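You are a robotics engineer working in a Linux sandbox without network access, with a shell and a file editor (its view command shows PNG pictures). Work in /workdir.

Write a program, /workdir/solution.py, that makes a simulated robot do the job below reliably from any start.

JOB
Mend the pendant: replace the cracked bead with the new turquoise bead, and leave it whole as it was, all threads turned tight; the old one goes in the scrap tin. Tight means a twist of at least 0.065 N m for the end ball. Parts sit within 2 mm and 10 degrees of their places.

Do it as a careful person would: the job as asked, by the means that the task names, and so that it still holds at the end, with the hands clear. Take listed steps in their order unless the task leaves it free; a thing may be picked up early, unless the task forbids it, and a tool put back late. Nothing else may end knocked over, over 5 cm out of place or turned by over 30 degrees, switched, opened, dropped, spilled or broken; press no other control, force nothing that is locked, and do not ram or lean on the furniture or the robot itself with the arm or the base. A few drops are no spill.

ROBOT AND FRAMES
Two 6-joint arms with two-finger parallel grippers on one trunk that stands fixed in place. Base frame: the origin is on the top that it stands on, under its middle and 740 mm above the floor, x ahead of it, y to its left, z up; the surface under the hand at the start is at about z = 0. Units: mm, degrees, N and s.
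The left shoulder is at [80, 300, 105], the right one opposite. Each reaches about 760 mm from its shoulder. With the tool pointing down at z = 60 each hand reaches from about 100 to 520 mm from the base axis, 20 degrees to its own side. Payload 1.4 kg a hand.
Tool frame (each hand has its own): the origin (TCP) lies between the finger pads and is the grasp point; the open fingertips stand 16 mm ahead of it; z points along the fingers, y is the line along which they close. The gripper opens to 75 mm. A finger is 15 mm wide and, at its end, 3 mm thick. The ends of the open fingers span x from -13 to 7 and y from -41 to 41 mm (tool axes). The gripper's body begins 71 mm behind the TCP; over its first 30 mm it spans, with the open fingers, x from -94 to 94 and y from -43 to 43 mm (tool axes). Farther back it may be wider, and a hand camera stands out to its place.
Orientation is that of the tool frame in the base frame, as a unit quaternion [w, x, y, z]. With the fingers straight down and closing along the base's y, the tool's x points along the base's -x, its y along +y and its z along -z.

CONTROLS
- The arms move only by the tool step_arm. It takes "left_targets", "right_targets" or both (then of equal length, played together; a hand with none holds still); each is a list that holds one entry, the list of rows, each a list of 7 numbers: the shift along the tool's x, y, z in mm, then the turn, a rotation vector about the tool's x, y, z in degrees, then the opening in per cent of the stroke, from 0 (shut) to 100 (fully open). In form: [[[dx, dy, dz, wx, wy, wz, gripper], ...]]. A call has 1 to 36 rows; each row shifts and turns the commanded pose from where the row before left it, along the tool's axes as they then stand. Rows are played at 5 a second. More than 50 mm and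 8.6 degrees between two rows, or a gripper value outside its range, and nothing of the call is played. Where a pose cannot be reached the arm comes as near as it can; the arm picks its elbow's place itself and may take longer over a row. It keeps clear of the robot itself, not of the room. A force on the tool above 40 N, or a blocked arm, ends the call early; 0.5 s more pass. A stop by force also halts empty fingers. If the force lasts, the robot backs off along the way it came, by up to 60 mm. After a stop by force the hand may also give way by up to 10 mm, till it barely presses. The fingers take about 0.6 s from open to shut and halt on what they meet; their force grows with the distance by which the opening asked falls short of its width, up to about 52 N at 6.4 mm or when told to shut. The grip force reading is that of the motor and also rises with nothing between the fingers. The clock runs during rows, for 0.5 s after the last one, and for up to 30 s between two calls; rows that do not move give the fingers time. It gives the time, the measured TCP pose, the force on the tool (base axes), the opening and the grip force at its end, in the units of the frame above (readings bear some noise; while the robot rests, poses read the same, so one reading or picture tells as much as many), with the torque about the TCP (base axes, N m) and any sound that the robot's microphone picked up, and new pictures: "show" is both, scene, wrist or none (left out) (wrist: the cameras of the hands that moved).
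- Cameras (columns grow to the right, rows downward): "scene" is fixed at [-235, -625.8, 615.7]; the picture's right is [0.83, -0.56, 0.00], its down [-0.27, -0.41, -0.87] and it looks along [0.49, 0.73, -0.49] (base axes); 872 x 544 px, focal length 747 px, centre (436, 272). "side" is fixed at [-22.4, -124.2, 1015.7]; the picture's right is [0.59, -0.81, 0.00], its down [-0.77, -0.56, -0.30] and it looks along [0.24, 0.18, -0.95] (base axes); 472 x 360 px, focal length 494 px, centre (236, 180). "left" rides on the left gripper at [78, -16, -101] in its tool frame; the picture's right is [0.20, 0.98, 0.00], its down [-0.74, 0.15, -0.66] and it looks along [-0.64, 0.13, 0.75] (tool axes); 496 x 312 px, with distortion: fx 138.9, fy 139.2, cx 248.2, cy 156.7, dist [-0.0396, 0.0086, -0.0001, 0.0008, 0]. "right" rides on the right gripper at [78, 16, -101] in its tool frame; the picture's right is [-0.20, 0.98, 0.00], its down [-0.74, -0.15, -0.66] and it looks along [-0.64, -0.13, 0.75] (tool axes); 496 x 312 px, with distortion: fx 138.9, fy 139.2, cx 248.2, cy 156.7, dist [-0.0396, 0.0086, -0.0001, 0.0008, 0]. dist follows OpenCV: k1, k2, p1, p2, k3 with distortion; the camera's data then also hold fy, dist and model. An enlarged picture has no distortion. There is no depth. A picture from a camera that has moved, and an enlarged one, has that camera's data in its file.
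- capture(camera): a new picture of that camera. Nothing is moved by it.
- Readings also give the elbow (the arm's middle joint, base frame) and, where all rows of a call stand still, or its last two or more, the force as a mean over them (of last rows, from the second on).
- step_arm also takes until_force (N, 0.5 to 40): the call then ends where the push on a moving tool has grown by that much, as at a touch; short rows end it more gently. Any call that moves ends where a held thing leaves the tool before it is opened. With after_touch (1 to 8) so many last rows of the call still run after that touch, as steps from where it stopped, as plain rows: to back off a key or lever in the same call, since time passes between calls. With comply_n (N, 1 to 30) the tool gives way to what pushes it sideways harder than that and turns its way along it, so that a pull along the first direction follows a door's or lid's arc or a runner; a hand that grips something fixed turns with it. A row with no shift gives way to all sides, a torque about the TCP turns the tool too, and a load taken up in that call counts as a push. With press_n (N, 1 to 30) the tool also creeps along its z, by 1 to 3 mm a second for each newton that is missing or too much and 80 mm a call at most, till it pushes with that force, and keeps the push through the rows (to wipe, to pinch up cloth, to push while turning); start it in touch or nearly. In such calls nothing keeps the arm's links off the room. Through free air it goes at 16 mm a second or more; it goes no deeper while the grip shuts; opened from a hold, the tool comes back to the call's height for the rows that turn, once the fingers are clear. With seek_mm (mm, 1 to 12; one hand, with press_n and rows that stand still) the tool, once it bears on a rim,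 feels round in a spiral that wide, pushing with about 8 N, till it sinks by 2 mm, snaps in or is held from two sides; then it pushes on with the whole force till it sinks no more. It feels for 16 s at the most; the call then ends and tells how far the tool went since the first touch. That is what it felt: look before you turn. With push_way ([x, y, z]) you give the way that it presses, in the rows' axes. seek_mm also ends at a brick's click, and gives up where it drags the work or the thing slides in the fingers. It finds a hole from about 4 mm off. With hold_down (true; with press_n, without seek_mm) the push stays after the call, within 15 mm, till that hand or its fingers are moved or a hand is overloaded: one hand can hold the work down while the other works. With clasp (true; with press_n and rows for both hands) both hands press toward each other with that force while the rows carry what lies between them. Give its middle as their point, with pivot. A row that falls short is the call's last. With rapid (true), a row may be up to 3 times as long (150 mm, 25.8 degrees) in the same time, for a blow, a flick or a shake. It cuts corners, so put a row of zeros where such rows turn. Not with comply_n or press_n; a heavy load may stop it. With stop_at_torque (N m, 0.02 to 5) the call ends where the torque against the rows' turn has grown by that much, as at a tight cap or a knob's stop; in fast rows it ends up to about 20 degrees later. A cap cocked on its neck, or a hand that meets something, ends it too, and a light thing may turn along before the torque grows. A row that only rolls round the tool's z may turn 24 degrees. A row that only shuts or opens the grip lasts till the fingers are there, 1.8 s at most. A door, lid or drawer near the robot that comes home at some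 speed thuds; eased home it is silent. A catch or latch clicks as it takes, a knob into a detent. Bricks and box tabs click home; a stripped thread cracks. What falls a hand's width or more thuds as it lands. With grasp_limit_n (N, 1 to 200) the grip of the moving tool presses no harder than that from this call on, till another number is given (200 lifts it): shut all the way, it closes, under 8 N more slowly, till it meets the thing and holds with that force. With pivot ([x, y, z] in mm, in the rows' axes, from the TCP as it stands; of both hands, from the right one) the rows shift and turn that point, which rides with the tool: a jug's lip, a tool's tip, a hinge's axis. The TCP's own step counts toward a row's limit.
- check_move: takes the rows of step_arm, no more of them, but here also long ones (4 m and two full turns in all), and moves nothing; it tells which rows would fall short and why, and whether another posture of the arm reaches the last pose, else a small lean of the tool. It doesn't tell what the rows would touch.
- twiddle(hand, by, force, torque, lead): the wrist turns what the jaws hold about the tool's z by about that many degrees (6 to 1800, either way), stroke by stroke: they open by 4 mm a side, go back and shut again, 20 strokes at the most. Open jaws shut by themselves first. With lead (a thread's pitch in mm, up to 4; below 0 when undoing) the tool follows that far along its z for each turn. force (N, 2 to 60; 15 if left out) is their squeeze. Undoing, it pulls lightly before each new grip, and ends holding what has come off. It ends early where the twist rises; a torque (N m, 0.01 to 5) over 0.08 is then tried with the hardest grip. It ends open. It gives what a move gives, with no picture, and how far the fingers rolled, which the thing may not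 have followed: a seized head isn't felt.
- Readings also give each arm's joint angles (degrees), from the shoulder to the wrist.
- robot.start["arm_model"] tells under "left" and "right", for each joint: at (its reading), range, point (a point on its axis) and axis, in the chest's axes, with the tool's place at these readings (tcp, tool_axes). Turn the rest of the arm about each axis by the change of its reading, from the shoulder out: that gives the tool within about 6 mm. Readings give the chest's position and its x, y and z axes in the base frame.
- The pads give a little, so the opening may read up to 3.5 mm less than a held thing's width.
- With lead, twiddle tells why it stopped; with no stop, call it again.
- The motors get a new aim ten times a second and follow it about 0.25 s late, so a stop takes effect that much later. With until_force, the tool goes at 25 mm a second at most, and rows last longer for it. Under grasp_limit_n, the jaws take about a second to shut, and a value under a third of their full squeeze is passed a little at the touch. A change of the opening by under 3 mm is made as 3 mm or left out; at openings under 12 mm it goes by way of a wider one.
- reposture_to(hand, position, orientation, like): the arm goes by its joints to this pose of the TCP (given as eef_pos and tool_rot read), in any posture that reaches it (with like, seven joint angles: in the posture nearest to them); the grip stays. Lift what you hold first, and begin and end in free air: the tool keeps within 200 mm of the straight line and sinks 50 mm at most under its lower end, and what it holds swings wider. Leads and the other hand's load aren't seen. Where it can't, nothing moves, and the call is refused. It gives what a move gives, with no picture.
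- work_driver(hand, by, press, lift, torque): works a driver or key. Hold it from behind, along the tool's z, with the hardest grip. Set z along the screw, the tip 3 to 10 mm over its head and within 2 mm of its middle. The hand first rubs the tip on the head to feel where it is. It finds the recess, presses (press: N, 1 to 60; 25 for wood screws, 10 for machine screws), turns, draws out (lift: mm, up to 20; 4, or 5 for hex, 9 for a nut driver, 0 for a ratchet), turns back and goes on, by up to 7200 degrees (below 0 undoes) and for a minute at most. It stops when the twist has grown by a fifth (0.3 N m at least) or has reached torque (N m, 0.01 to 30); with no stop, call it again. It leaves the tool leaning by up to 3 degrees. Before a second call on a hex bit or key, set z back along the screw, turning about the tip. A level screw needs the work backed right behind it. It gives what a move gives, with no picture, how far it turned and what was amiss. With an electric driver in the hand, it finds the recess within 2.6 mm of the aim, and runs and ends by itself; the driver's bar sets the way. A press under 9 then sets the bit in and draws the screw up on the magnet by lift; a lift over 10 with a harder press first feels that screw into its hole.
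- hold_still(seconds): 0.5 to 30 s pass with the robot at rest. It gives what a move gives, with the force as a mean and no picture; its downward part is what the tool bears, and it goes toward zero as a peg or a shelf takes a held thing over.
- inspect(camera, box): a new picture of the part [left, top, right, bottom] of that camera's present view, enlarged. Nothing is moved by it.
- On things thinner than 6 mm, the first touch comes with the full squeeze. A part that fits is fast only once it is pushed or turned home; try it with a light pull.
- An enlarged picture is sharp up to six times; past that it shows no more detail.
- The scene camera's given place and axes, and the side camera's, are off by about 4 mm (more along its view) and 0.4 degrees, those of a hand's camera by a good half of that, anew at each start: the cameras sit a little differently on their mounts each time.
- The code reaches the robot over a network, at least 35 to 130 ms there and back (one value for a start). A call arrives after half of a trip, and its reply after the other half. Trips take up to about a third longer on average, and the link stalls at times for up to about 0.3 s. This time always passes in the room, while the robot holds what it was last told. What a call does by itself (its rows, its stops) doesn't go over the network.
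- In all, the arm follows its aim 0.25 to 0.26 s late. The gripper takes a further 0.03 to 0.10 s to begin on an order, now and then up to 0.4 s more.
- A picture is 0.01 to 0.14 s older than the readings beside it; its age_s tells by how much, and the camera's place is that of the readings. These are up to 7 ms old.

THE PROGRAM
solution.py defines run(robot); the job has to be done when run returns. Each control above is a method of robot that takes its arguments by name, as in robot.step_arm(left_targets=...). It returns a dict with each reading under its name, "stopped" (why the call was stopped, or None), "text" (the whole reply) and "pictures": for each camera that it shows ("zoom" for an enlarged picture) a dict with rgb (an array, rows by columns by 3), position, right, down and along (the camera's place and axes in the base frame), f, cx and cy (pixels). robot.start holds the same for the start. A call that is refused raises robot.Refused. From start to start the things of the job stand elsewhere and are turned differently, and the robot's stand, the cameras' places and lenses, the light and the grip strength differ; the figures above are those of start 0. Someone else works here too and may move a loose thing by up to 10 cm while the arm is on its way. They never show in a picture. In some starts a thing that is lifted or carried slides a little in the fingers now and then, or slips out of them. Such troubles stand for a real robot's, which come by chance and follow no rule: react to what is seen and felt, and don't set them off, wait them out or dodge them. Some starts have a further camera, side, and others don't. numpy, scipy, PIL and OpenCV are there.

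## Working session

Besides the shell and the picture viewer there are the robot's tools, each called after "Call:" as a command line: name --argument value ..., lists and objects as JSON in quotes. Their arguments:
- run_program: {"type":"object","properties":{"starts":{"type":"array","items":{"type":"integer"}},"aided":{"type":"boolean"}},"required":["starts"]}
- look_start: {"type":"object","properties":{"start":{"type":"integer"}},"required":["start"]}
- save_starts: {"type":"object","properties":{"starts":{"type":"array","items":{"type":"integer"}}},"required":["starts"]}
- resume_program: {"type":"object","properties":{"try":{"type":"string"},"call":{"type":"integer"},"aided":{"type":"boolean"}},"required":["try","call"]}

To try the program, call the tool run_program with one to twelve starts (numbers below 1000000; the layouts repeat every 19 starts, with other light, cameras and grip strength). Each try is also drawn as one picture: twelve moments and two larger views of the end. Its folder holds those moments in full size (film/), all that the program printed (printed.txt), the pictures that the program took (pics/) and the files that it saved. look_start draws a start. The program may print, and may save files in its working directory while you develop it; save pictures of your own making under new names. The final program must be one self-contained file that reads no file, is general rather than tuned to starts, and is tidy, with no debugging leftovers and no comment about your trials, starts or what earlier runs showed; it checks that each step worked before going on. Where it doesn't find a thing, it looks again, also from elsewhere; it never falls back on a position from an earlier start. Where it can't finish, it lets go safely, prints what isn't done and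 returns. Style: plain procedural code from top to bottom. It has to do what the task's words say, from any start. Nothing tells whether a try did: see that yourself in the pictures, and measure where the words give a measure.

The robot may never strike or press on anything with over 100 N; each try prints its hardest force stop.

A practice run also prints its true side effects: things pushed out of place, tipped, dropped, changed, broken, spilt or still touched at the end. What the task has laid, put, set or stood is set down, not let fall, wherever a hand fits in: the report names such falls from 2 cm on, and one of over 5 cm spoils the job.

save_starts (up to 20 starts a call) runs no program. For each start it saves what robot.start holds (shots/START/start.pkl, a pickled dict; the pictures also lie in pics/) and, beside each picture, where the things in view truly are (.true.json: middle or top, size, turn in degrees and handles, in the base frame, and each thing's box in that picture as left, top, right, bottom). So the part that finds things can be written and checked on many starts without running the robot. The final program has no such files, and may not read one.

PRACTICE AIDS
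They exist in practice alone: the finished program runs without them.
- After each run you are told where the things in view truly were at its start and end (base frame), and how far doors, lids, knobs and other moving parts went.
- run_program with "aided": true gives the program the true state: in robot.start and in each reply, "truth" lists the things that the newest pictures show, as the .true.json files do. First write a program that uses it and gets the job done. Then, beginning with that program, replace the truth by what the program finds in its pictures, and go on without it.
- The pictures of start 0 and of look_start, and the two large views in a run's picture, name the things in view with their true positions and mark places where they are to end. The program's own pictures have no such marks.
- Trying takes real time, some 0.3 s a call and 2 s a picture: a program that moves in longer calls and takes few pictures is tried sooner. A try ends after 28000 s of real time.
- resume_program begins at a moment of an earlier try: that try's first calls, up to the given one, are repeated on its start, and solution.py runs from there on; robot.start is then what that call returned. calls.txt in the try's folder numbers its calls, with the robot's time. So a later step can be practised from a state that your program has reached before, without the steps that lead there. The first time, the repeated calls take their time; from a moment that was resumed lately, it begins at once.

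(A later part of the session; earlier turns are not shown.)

View /workdir/tmp/m0.png

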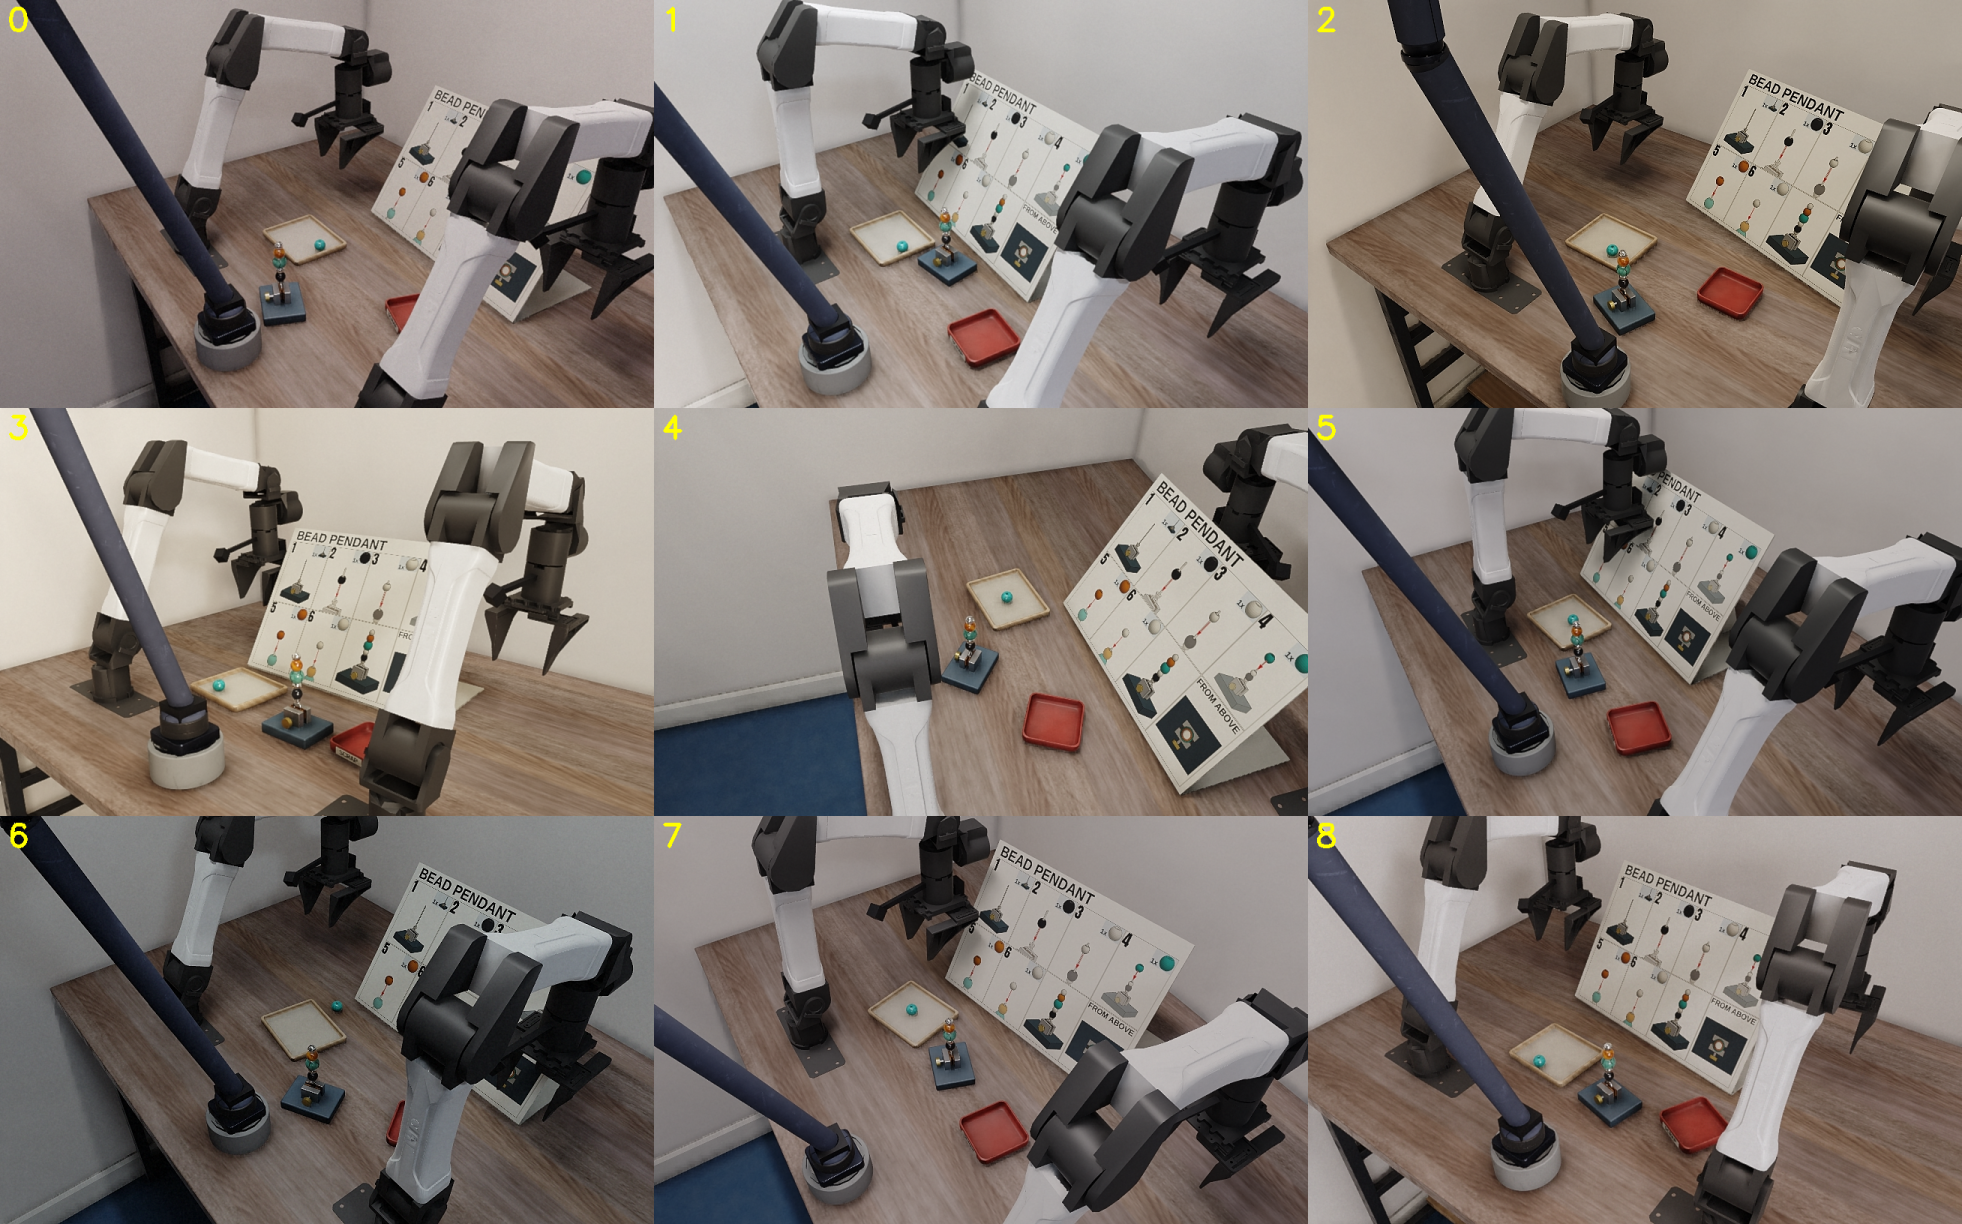

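View /workdir/tmp/m1.png

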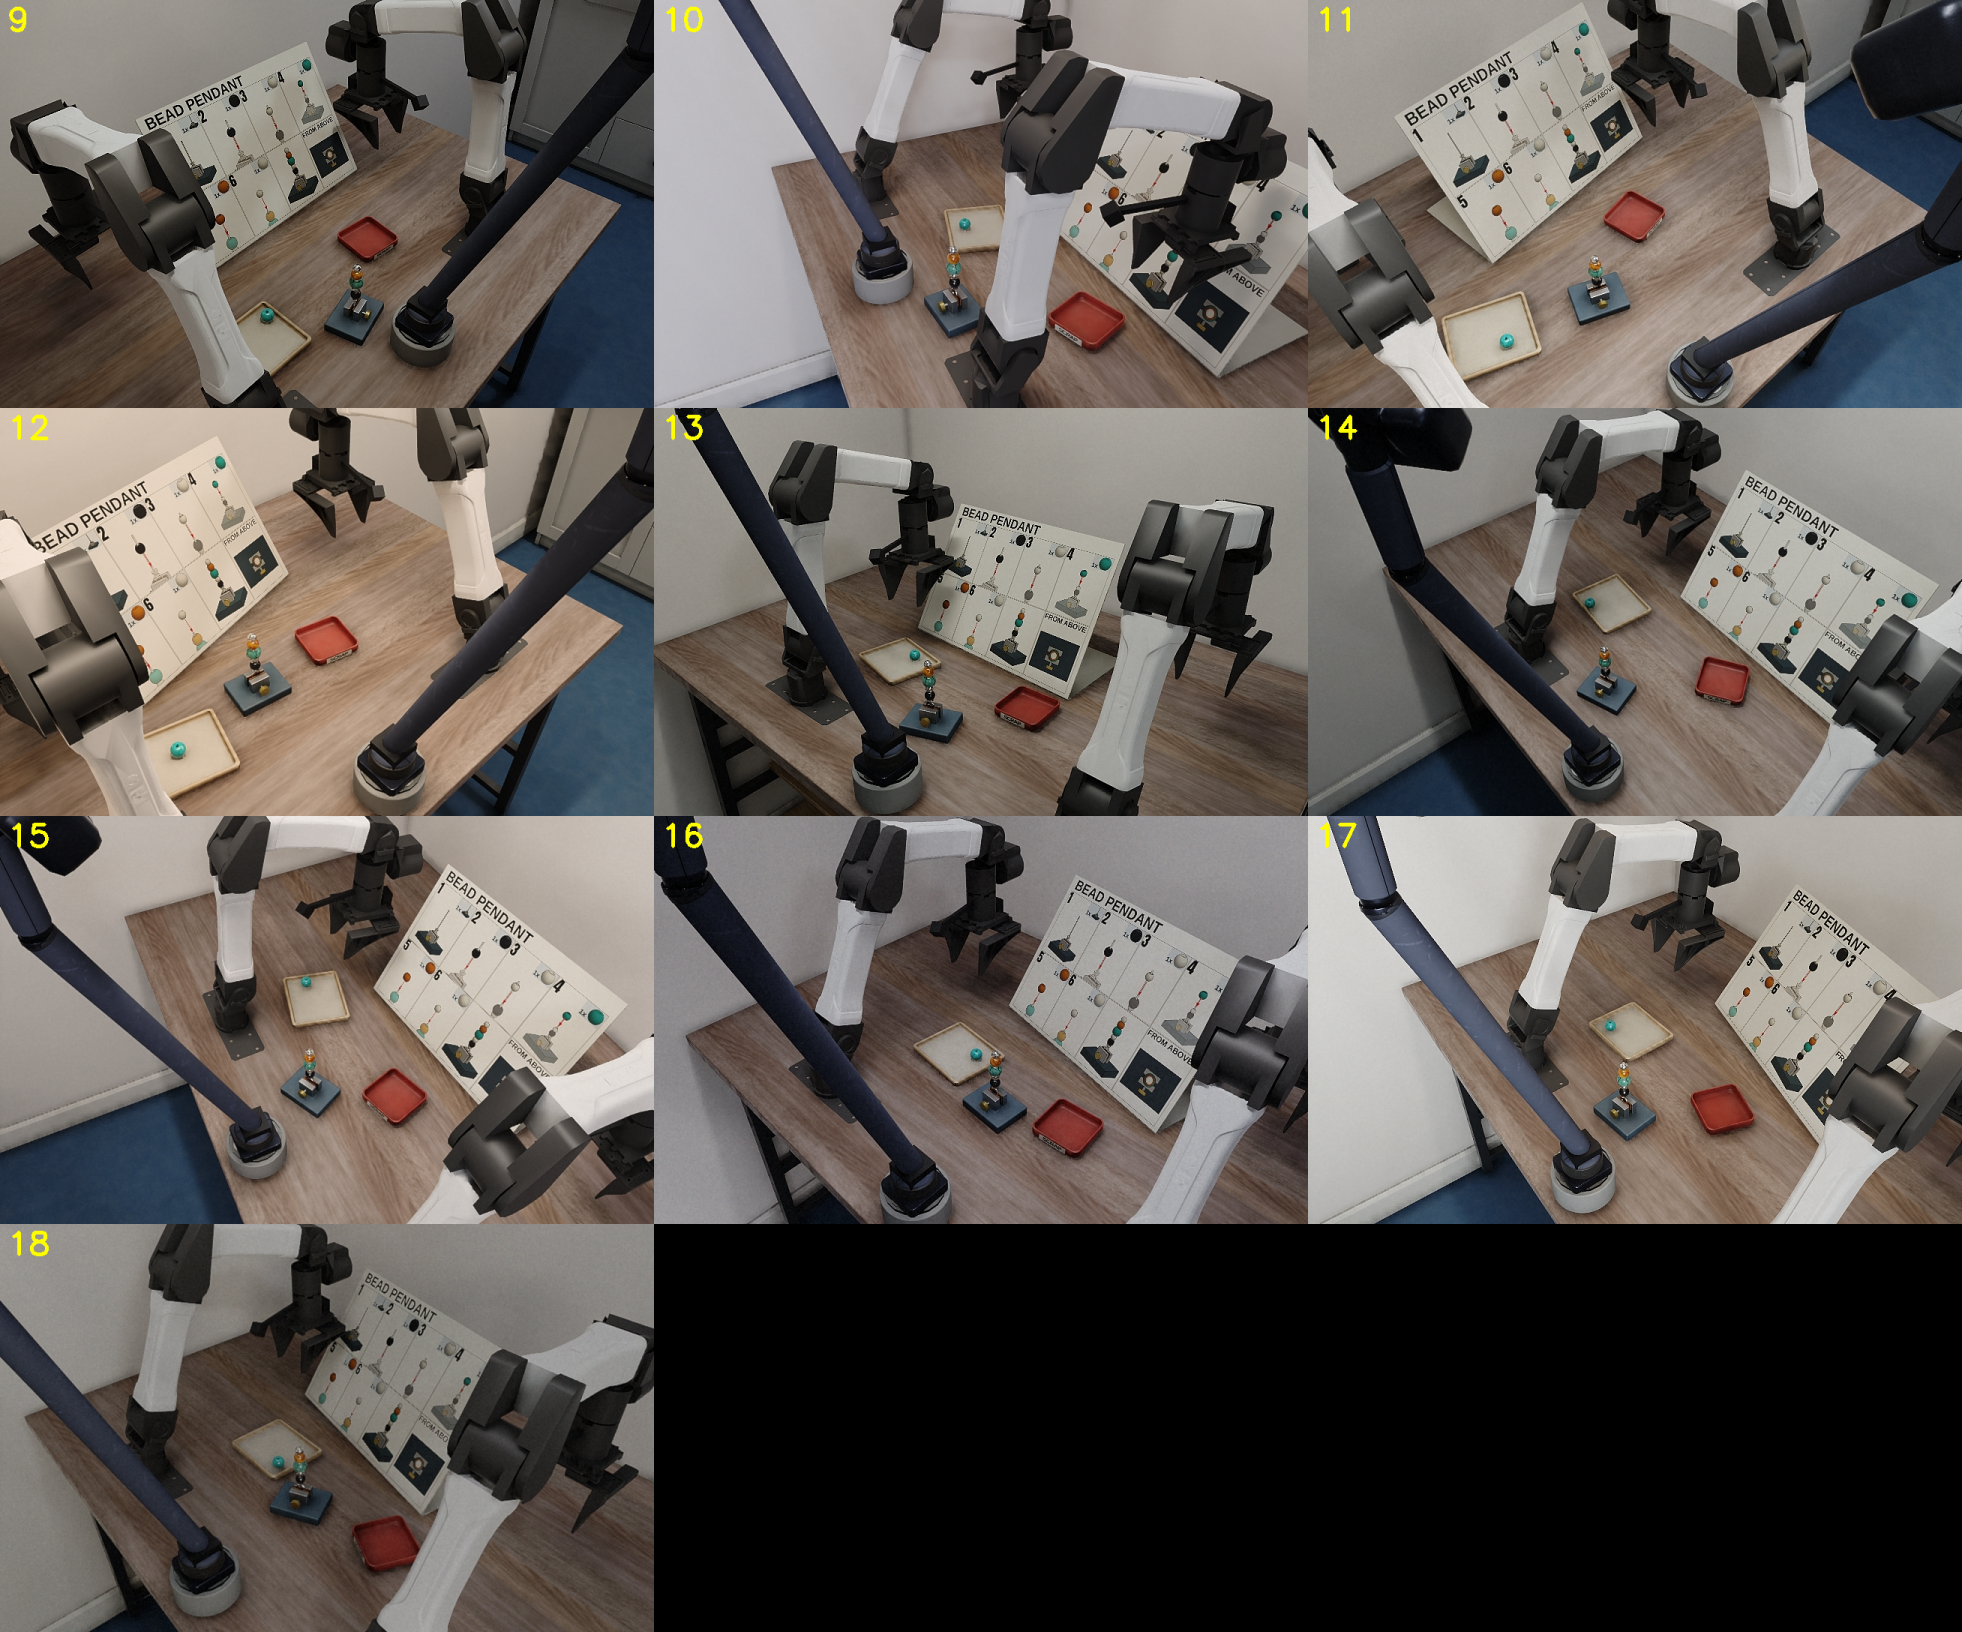

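```bash
cd /workdir; cat > solution.py <<'EOF'
import numpy as np, cv2
def proj(c,p):
    d=np.array(p,float)-c['position']
    return np.array([c['cx']+c['f']*d@c['right']/(d@c['along']), c['cy']+c['f']*d@c['down']/(d@c['along'])])
def run(robot):
    T={t['name']:t for t in robot.start['truth'] if 'centre' in t}
    print(robot.start['truth'])
    for cam in ('scene','side'):
        c=robot.start['pictures'][cam]
        for n,h,dz in (('amber bead',25,0),('pendant clamp',50,0),('turquoise bead',20,0),('leaflet',170,0)):
            u=proj(c,T[n]['centre'])
            try:
                r=robot.inspect(camera=cam,box=[int(max(0,u[0]-h)),int(max(0,u[1]-h)),int(u[0]+h),int(u[1]+h)])
                z=r['pictures']['zoom']
                print(cam,n,z['rgb'].shape,{k:v for k,v in z.items() if k!='rgb'}); print(r['text'])
            except robot.Refused as e: print('refused',e)
    for box in ([200,100,300,170],[0,0,496,312],[220,110,260,150]):
        r=robot.inspect(camera='left',box=box)
        z=r['pictures']['zoom']
        print(z['rgb'].shape,{k:v for k,v in z.items() if k!='rgb'})
    print(r.keys())
EOF
```

```text
(no output)
```

Call:
run_program --starts '[3,11]' --aided true

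```text
start 3: the program ran to its end; ended at 1 s after 11 calls; force stops 0; side effects: none; picture: runs/002_start3/film.png
truly, at the start (base frame, mm): pendant clamp middle [173.0, -44.0, 63.0], turned -88.0 degrees; onyx bead middle [173.0, -44.0, 66.0], turned -88.0 degrees; spacer bead middle [173.0, -44.0, 79.0], turned -88.0 degrees; turquoise bead middle [188.0, 163.0, 16.0], turned -21.0 degrees; amber bead middle [173.0, -44.0, 112.0], turned -88.0 degrees; end ball middle [173.0, -44.0, 126.0], turned -88.0 degrees; cracked bead middle [173.0, -44.0, 94.0], turned -88.0 degrees; scrap tin top [200.0, -163.0, 4.0], turned -97.0 degrees; scrap tin middle [200.0, -163.0, 9.0], turned -97.0 degrees; bead tray middle [216.0, 143.0, 7.0], turned -94.0 degrees; leaflet middle [411.0, 15.0, 133.0], turned -89.0 degrees
truly, at the end (base frame, mm): pendant clamp middle [173.0, -44.0, 63.0], turned -88.0 degrees; onyx bead middle [173.0, -44.0, 66.0], turned -88.0 degrees; spacer bead middle [173.0, -44.0, 79.0], turned -88.0 degrees; turquoise bead middle [188.0, 163.0, 16.0], turned -21.0 degrees; amber bead middle [173.0, -44.0, 112.0], turned -88.0 degrees; end ball middle [173.0, -44.0, 126.0], turned -88.0 degrees; cracked bead middle [173.0, -44.0, 94.0], turned -88.0 degrees; scrap tin top [200.0, -163.0, 4.0], turned -97.0 degrees; scrap tin middle [200.0, -163.0, 9.0], turned -97.0 degrees; bead tray middle [216.0, 143.0, 7.0], turned -94.0 degrees; leaflet middle [411.0, 15.0, 133.0], turned -89.0 degrees
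-337.3, 'age_s': 0.039}
5.44 times; it has an f, cx and cy of its own
scene turquoise bead (544, 872, 3) {'position': array([-394.5, -583.9,  422.5]), 'right': array([ 0.6461, -0.7632,  0.    ]), 'down': array([-0.2122, -0.1796, -0.9606]), 'along': array([ 0.7332,  0.6206, -0.278 ]), 'f': 10163.5, 'cx': 2408.0, 'cy': -1060.8, 'age_s': 0.042}
13.60 times; it has an f, cx and cy of its own
scene leaflet (544, 872, 3) {'position': array([-394.5, -583.9,  422.5]), 'right': array([ 0.6461, -0.7632,  0.    ]), 'down': array([-0.2122, -0.1796, -0.9606]), 'along': array([ 0.7332,  0.6206, -0.278 ]), 'f': 1195.7, 'cx': 364.0, 'cy': 273.6, 'age_s': 0.035}
1.60 times; it has an f, cx and cy of its own
side amber bead (360, 472, 3) {'position': array([ 488.9, -735.7,  422.4]), 'right': array([0.8819, 0.4715, 0.    ]), 'down': array([ 0.1806, -0.3378, -0.9237]), 'along': array([-0.4356,  0.8146, -0.383 ]), 'f': 3560.7, 'cx': 34.4, 'cy': 201.6, 'age_s': 0.073}
7.20 times; it has an f, cx and cy of its own
side pendant clamp (360, 472, 3) {'position': array([ 488.9, -735.7,  422.4]), 'right': array([0.8819, 0.4715, 0.    ]), 'down': array([ 0.1806, -0.3378, -0.9237]), 'along': array([-0.4356,  0.8146, -0.383 ]), 'f': 1780.4, 'cx': 135.2, 'cy': 93.6, 'age_s': 0.046}
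3.60 times; it has an f, cx and cy of its own
side turquoise bead (360, 472, 3) {'position': array([ 488.9, -735.7,  422.4]), 'right': array([0.8819, 0.4715, 0.    ]), 'down': array([ 0.1806, -0.3378, -0.9237]), 'along': array([-0.4356,  0.8146, -0.383 ]), 'f': 4450.9, 'cx': -448.0, 'cy': 108.0, 'age_s': 0.096}
9.00 times; it has an f, cx and cy of its own
refused 592 is not a number from 0 to 472
(312, 496, 3) {'position': array([322.7, 280.7, 220.1]), 'right': array([-0.1936,  0.981 ,  0.0057]), 'down': array([0.746 , 0.1434, 0.6503]), 'along': array([ 0.6372,  0.1301, -0.7596]), 'f': 613.0, 'cx': 240.1, 'cy': 252.4, 'age_s': 0.028}
(312, 496, 3) {'position': array([322.7, 280.7, 220.1]), 'right': array([-0.1936,  0.981 ,  0.0057]), 'down': array([0.746 , 0.1434, 0.6503]), 'along': array([ 0.6372,  0.1301, -0.7596]), 'f': 133.8, 'cx': 249.1, 'cy': 156.4, 'age_s': 0.022}
(312, 496, 3) {'position': array([322.7, 280.7, 220.1]), 'right': array([-0.1936,  0.981 ,  0.0057]), 'down': array([0.746 , 0.1434, 0.6503]), 'along': array([ 0.6372,  0.1301, -0.7596]), 'f': 1077.8, 'cx': 312.1, 'cy': 363.4, 'age_s': 0.028}
dict_keys(['stopped', 'text', '7.76 times; it has an f, cx and cy of its own', 'truth', 'pictures'])

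start 11: the program ran to its end; ended at 1 s after 11 calls; force stops 0; side effects: none; picture: runs/002_start11/film.png
truly, at the start (base frame, mm): pendant clamp middle [214.0, 25.0, 63.0], turned -109.0 degrees; onyx bead middle [214.0, 25.0, 66.0], turned -109.0 degrees; spacer bead middle [214.0, 25.0, 79.0], turned -109.0 degrees; turquoise bead middle [245.0, 187.0, 16.0], turned -65.0 degrees; amber bead middle [214.0, 25.0, 112.0], turned -109.0 degrees; end ball middle [214.0, 25.0, 126.0], turned -109.0 degrees; cracked bead middle [214.0, 25.0, 94.0], turned -109.0 degrees; scrap tin top [307.0, -135.0, 4.0], turned -76.0 degrees; bead tray middle [275.0, 200.0, 7.0], turned -109.0 degrees; scrap tin middle [307.0, -135.0, 9.0], turned -76.0 degrees; leaflet middle [524.0, -67.0, 133.0], turned -81.0 degrees
truly, at the end (base frame, mm): pendant clamp middle [214.0, 25.0, 63.0], turned -109.0 degrees; onyx bead middle [214.0, 25.0, 66.0], turned -109.0 degrees; spacer bead middle [214.0, 25.0, 79.0], turned -109.0 degrees; turquoise bead middle [245.0, 187.0, 16.0], turned -65.0 degrees; amber bead middle [214.0, 25.0, 112.0], turned -109.0 degrees; end ball middle [214.0, 25.0, 126.0], turned -109.0 degrees; cracked bead middle [214.0, 25.0, 94.0], turned -109.0 degrees; scrap tin top [307.0, -135.0, 4.0], turned -76.0 degrees; bead tray middle [275.0, 200.0, 7.0], turned -109.0 degrees; scrap tin middle [307.0, -135.0, 9.0], turned -76.0 degrees; leaflet middle [524.0, -67.0, 133.0], turned -81.0 degrees
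 -244.8, 'age_s': 0.028}
5.44 times; it has an f, cx and cy of its own
scene turquoise bead (544, 872, 3) {'position': array([-197.3,  293.8,  844. ]), 'right': array([-0.6505, -0.7595,  0.    ]), 'down': array([-0.5881,  0.5036, -0.6329]), 'along': array([ 0.4807, -0.4117, -0.7743]), 'f': 10163.5, 'cx': 2775.2, 'cy': -2094.4, 'age_s': 0.028}
13.60 times; it has an f, cx and cy of its own
scene leaflet (544, 872, 3) {'position': array([-197.3,  293.8,  844. ]), 'right': array([-0.6505, -0.7595,  0.    ]), 'down': array([-0.5881,  0.5036, -0.6329]), 'along': array([ 0.4807, -0.4117, -0.7743]), 'f': 1231.9, 'cx': 666.8, 'cy': 448.4, 'age_s': 0.047}
1.65 times; it has an f, cx and cy of its own
side amber bead (360, 472, 3) {'position': array([ 266.3, -769.1,  468.8]), 'right': array([0.9961, 0.0881, 0.    ]), 'down': array([ 0.036 , -0.4069, -0.9128]), 'along': array([-0.0805,  0.9092, -0.4085]), 'f': 3560.7, 'cx': 164.0, 'cy': 180.0, 'age_s': 0.028}
7.20 times; it has an f, cx and cy of its own
side pendant clamp (360, 472, 3) {'position': array([ 266.3, -769.1,  468.8]), 'right': array([0.9961, 0.0881, 0.    ]), 'down': array([ 0.036 , -0.4069, -0.9128]), 'along': array([-0.0805,  0.9092, -0.4085]), 'f': 1780.4, 'cx': 203.6, 'cy': 90.0, 'age_s': 0.028}
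3.60 times; it has an f, cx and cy of its own
side turquoise bead (360, 472, 3) {'position': array([ 266.3, -769.1,  468.8]), 'right': array([0.9961, 0.0881, 0.    ]), 'down': array([ 0.036 , -0.4069, -0.9128]), 'along': array([-0.0805,  0.9092, -0.4085]), 'f': 4450.9, 'cx': -25.0, 'cy': 81.0, 'age_s': 0.017}
9.00 times; it has an f, cx and cy of its own
refused 614 is not a number from 0 to 472
(312, 496, 3) {'position': array([320.1, 280.6, 218.4]), 'right': array([-0.2026,  0.9792, -0.0043]), 'down': array([0.7481, 0.1576, 0.6446]), 'along': array([ 0.6319,  0.1274, -0.7645]), 'f': 613.0, 'cx': 240.1, 'cy': 252.4, 'age_s': 0.044}
(312, 496, 3) {'position': array([320.1, 280.6, 218.4]), 'right': array([-0.2026,  0.9792, -0.0043]), 'down': array([0.7481, 0.1576, 0.6446]), 'along': array([ 0.6319,  0.1274, -0.7645]), 'f': 133.8, 'cx': 249.1, 'cy': 156.4, 'age_s': 0.044}
(312, 496, 3) {'position': array([320.1, 280.6, 218.4]), 'right': array([-0.2026,  0.9792, -0.0043]), 'down': array([0.7481, 0.1576, 0.6446]), 'along': array([ 0.6319,  0.1274, -0.7645]), 'f': 1077.8, 'cx': 312.1, 'cy': 363.4, 'age_s': 0.033}
dict_keys(['stopped', 'text', '7.76 times; it has an f, cx and cy of its own', 'truth', 'pictures'])
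```

```bash
cd /workdir; ls -R runs | head -80; cat runs/002_start3/calls.txt; head -c 1500 runs/002_start3/printed.txt
```

```text
runs:
002_start11
002_start3

runs/002_start11:
calls.txt
film
film.png
pics
printed.txt
solution.py

runs/002_start11/film:
00_0s.png
01_0s.png
02_0s.png
03_0s.png
04_0s.png
05_0s.png
06_1s.png
07_1s.png
08_1s.png
09_1s.png
10_1s.png
11_1s.png

runs/002_start11/pics:
000_left.json
000_left.png
000_right.json
000_right.png
000_scene.json
000_scene.png
000_side.json
000_side.png
001_zoom.json
001_zoom.png
002_zoom.json
002_zoom.png
003_zoom.json
003_zoom.png
004_zoom.json
004_zoom.png
005_zoom.json
005_zoom.png
006_zoom.json
006_zoom.png
007_zoom.json
007_zoom.png
008_zoom.json
008_zoom.png
009_zoom.json
009_zoom.png
010_zoom.json
010_zoom.png

runs/002_start3:
calls.txt
film
film.png
pics
printed.txt
solution.py

runs/002_start3/film:
00_0s.png
01_0s.png
02_0s.png
03_0s.png
04_0s.png
05_0s.png
06_1s.png
07_1s.png
08_1s.png
09_1s.png
10_1s.png
11_1s.png

runs/002_start3/pics:
000_left.json
1 0.1 s inspect
2 0.1 s inspect
3 0.2 s inspect
4 0.3 s inspect
5 0.4 s inspect
6 0.5 s inspect
7 0.5 s inspect
8 0.6 s inspect
9 0.7 s inspect
10 0.7 s inspect
[{'name': 'pendant clamp', 'centre': [173.0, -44.0, 63.0], 'size': [90.0, 70.0, 125.0], 'yaw': -88.0, 'tilt': 0, 'foot_top_z': [0.0, 125.0]}, {'name': 'onyx bead', 'centre': [173.0, -44.0, 66.0], 'size': [18.0, 17.0, 15.0], 'yaw': -88.0, 'tilt': 0, 'foot_top_z': [58.0, 73.0]}, {'name': 'spacer bead', 'centre': [173.0, -44.0, 79.0], 'size': [14.0, 13.0, 12.0], 'yaw': -88.0, 'tilt': 0, 'foot_top_z': [73.0, 85.0]}, {'name': 'turquoise bead', 'centre': [188.0, 163.0, 16.0], 'size': [23.0, 22.0, 19.0], 'yaw': -21.0, 'tilt': 0, 'foot_top_z': [6.0, 25.0]}, {'name': 'amber bead', 'centre': [173.0, -44.0,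 112.0], 'size': [19.0, 18.0, 16.0], 'yaw': -88.0, 'tilt': 0, 'foot_top_z': [104.0, 120.0]}, {'name': 'end ball', 'centre': [173.0, -44.0, 126.0], 'size': [14.0, 14.0, 13.0], 'yaw': -88.0, 'tilt': 0, 'foot_top_z': [120.0, 132.0]}, {'name': 'cracked bead', 'centre': [173.0, -44.0, 94.0], 'size': [23.0, 22.0, 19.0], 'yaw': -88.0, 'tilt': 0, 'foot_top_z': [85.0, 104.0]}, {'name': 'scrap tin', 'top': [200.0, -163.0, 4.0], 'size': [84.0, 84.0], 'yaw': -97.0}, {'name': 'scrap tin', 'centre': [200.0, -163.0, 9.0], 'size': [90.0, 90.0, 18.0], 'yaw': -97.0, 'tilt': 0, 'foot_top_z': [0.0, 18.0]}, {'name': 'bead tray', 'centre': [216.0, 143.0, 7.0], 'size': [140.0, 120.0, 13.0], 'yaw': -94.0, 'tilt': 0, 'foot_top_z': [0.0, 13.0]}, {'name': 'leaflet', 'centre': [411.0, 15.0, 133.0], 'size': [420.0, 193.0, 265.0], 'yaw': -89.0, 'tilt': 0, 'foot_top_z': [0.0, 265.0]}]
scene amber bead (544, 872, 3)
```

View /workdir/runs/002_start3/pics/002_zoom.png

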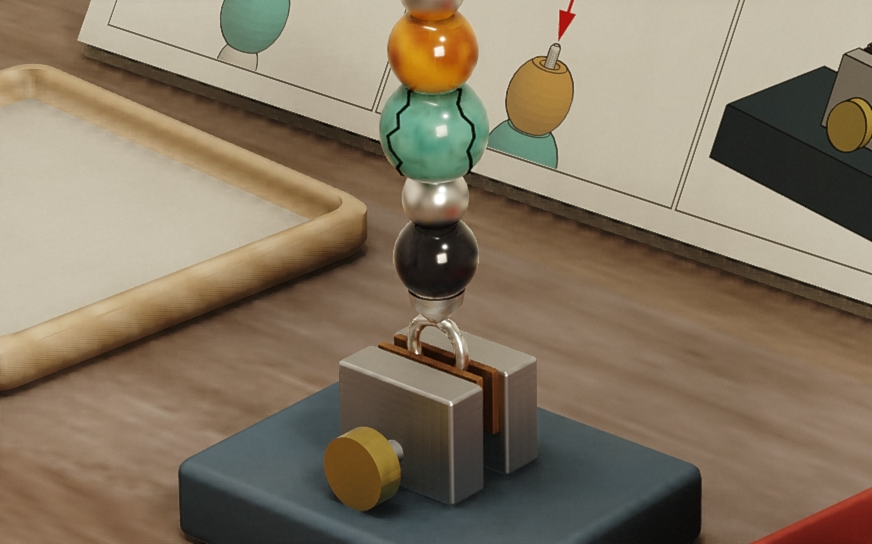

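View /workdir/runs/002_start3/pics/001_zoom.png

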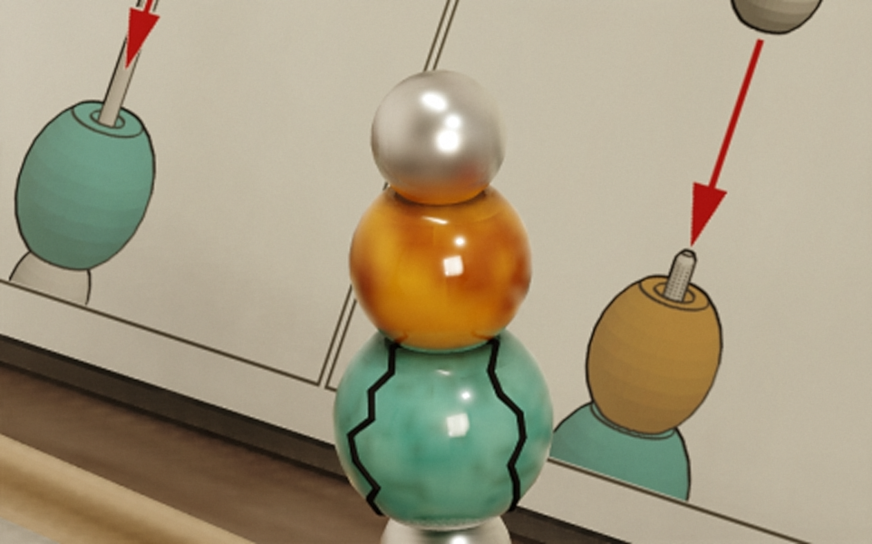

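View /workdir/runs/002_start11/pics/003_zoom.png

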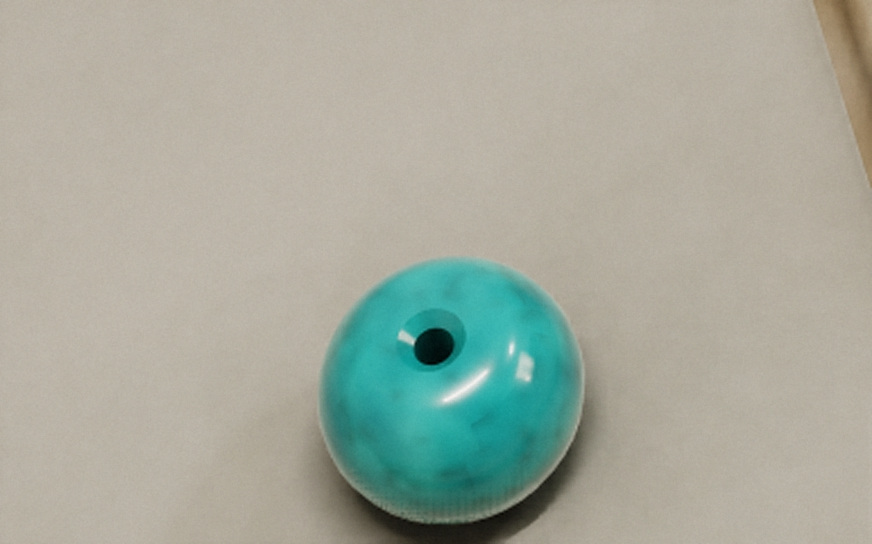

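View /workdir/runs/002_start11/pics/004_zoom.png

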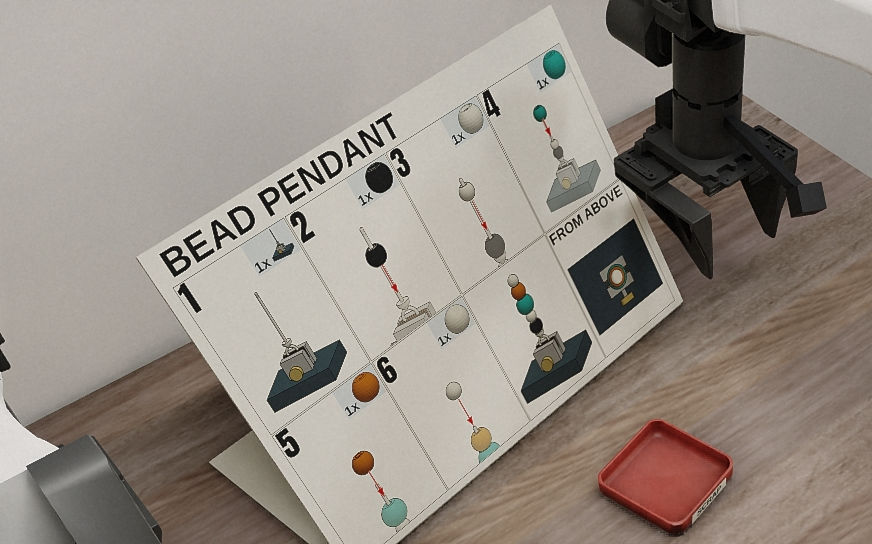

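View /workdir/runs/002_start3/pics/008_zoom.png

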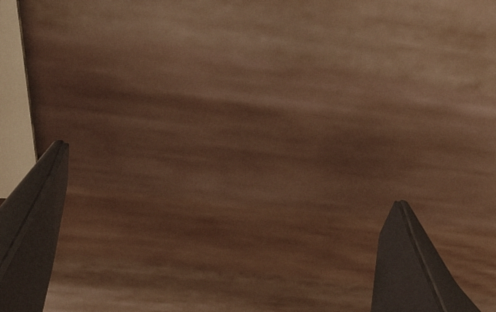

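```bash
cd /workdir; cat > solution.py <<'EOF'
import numpy as np, cv2, pickle
def run(robot):
    log=[]
    def st(rows,**k):
        r=robot.step_arm(left_targets=[rows],**k)
        log.append((rows,{k:v for k,v in r.items() if k!='pictures'}))
        print(rows[0],len(rows),r['time'],r['left_eef_pos'],r['left_tool_rot'],r['left_joint angles'],r['left_ft_force'],r['left_torque'],r['stopped'])
        return r
    r=st([[0,0,0,0,0,0,100]]); print(r['text'])
    st([[0,0,0,0,0,0,100]])
    st([[20,-10,0,0,0,0,100]]*6)
    st([[0,0,0,0,0,0,100]])
    st([[0,0,0,0,0,0,100]])
    for ax in range(3):
        for s,n in ((1,8),(-1,14),(1,6)):
            for i in range(n):
                row=[0,0,0,0,0,0,100]; row[ax]=s*1.5
                st([row])
    print(robot.check_move(left_targets=[[[0,0,-100,0,0,0,100]]])['text'])
    pickle.dump(log,open('log.pkl','wb'))
EOF
```

```text
(no output)
```

Call:
run_program --starts '[0]' --aided true

```text
start 0: the program ran to its end; ended at 76 s after 90 calls; force stops 0; side effects: none; picture: runs/003_start0/film.png
truly, at the start (base frame, mm): pendant clamp middle [116.0, 39.0, 63.0], turned -113.0 degrees; onyx bead middle [116.0, 39.0, 66.0], turned -113.0 degrees; spacer bead middle [116.0, 39.0, 79.0], turned -113.0 degrees; turquoise bead middle [262.0, 144.0, 16.0], turned 157.0 degrees; amber bead middle [116.0, 39.0, 112.0], turned -113.0 degrees; end ball middle [116.0, 39.0, 126.0], turned -113.0 degrees; cracked bead middle [116.0, 39.0, 94.0], turned -113.0 degrees; scrap tin top [285.0, -114.0, 4.0], turned -109.0 degrees; bead tray middle [255.0, 193.0, 7.0], turned -90.0 degrees; scrap tin middle [285.0, -114.0, 9.0], turned -109.0 degrees; leaflet middle [517.0, -8.0, 133.0], turned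 -95.0 degrees
truly, at the end (base frame, mm): pendant clamp middle [116.0, 39.0, 63.0], turned -113.0 degrees; onyx bead middle [116.0, 39.0, 66.0], turned -113.0 degrees; spacer bead middle [116.0, 39.0, 79.0], turned -113.0 degrees; turquoise bead middle [262.0, 144.0, 16.0], turned 157.0 degrees; amber bead middle [116.0, 39.0, 112.0], turned -113.0 degrees; end ball middle [116.0, 39.0, 126.0], turned -113.0 degrees; cracked bead middle [116.0, 39.0, 94.0], turned -113.0 degrees; scrap tin top [285.0, -114.0, 4.0], turned -109.0 degrees; bead tray middle [255.0, 193.0, 7.0], turned -90.0 degrees; scrap tin middle [285.0, -114.0, 9.0], turned -109.0 degrees; leaflet middle [517.0, -8.0, 133.0], turned -95.0 degrees
, -0.3, 0.2] [-0.02, -0.01, 0.03] None
[0, 0, -1.5, 0, 0, 0, 100] 1 65.3 [272.4, 235.9, 116.6] [-0.018, -0.002, 1.0, -0.001] [13.6, 0.2, 0.0, 106.7, 75.1, 89.4, 13.8] [-0.2, -0.1, -1.1] [0.01, -0.02, -0.01] None
[0, 0, -1.5, 0, 0, 0, 100] 1 66.2 [273.4, 235.2, 119.2] [-0.017, -0.002, 1.0, -0.002] [13.7, 0.2, 0.0, 106.1, 75.5, 89.4, 13.9] [-0.7, 0.3, -1.4] [-0.01, 0.01, -0.04] None
[0, 0, -1.5, 0, 0, 0, 100] 1 67.0 [274.2, 235.5, 121.1] [-0.015, -0.003, 1.0, -0.002] [13.6, 0.2, 0.0, 105.7, 75.8, 89.4, 13.8] [0.1, -0.4, -0.2] [0.0, -0.01, 0.02] None
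[0, 0, -1.5, 0, 0, 0, 100] 1 67.9 [274.0, 235.6, 122.3] [-0.016, -0.003, 1.0, -0.002] [13.6, 0.2, 0.0, 105.4, 76.1, 89.4, 13.8] [-0.1, 0.1, -0.3] [0.02, 0.01, 0.0] None
[0, 0, -1.5, 0, 0, 0, 100] 1 68.7 [274.4, 235.7, 123.4] [-0.016, -0.003, 1.0, -0.002] [13.5, 0.2, 0.0, 105.1, 76.3, 89.4, 13.8] [0.1, 0.5, -0.6] [0.0, -0.02, -0.02] None
[0, 0, -1.5, 0, 0, 0, 100] 1 69.5 [273.9, 236.0, 124.4] [-0.016, -0.003, 1.0, -0.002] [13.5, 0.2, 0.0, 104.9, 76.7, 89.4, 13.8] [0.0, -0.2, -0.4] [0.02, -0.01, -0.02] None
[0, 0, -1.5, 0, 0, 0, 100] 1 70.4 [274.3, 235.8, 126.6] [-0.015, -0.003, 1.0, -0.002] [13.5, 0.2, 0.0, 104.4, 77.1, 89.4, 13.8] [-0.5, -0.1, 0.5] [0.01, -0.04, 0.0] None
[0, 0, 1.5, 0, 0, 0, 100] 1 71.2 [274.4, 235.8, 126.6] [-0.015, -0.003, 1.0, -0.002] [13.5, 0.2, 0.0, 104.4, 77.1, 89.4, 13.8] [-0.9, -0.3, -0.5] [-0.04, -0.01, 0.04] None
[0, 0, 1.5, 0, 0, 0, 100] 1 72.1 [274.5, 235.7, 126.5] [-0.015, -0.003, 1.0, -0.002] [13.6, 0.2, 0.0, 104.4, 77.0, 89.4, 13.8] [0.8, -0.2, -0.5] [0.01, -0.02, 0.02] None
[0, 0, 1.5, 0, 0, 0, 100] 1 72.9 [275.5, 235.4, 126.3] [-0.013, -0.003, 1.0, -0.003] [13.5, 0.2, 0.0, 104.4, 76.8, 89.4, 13.8] [0.5, -0.3, 0.3] [0.02, -0.02, 0.02] None
[0, 0, 1.5, 0, 0, 0, 100] 1 73.7 [274.9, 235.5, 124.8] [-0.014, -0.003, 1.0, -0.002] [13.5, 0.2, 0.0, 104.8, 76.5, 89.4, 13.8] [0.4, -0.9, 0.4] [0.0, 0.01, -0.02] None
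[0, 0, 1.5, 0, 0, 0, 100] 1 74.6 [274.8, 235.5, 123.2] [-0.014, -0.002, 1.0, -0.002] [13.6, 0.2, 0.0, 105.1, 76.2, 89.4, 13.8] [0.1, -0.9, 0.7] [-0.01, -0.01, 0.03] None
[0, 0, 1.5, 0, 0, 0, 100] 1 75.4 [274.9, 235.5, 122.1] [-0.013, -0.002, 1.0, -0.002] [13.6, 0.2, 0.0, 105.4, 75.9, 89.4, 13.8] [0.6, -0.4, 0.3] [0.0, 0.05, -0.01] None
left hand would fall short: row 1 (row 1: joint 4 at its end (1 is at the shoulder); short by 47.0 mm and 0.0 degrees; no clear posture reaches the last pose from here; it does with the tool turned by [0.0, -15.0, 0.0] degrees about the base axes)
```

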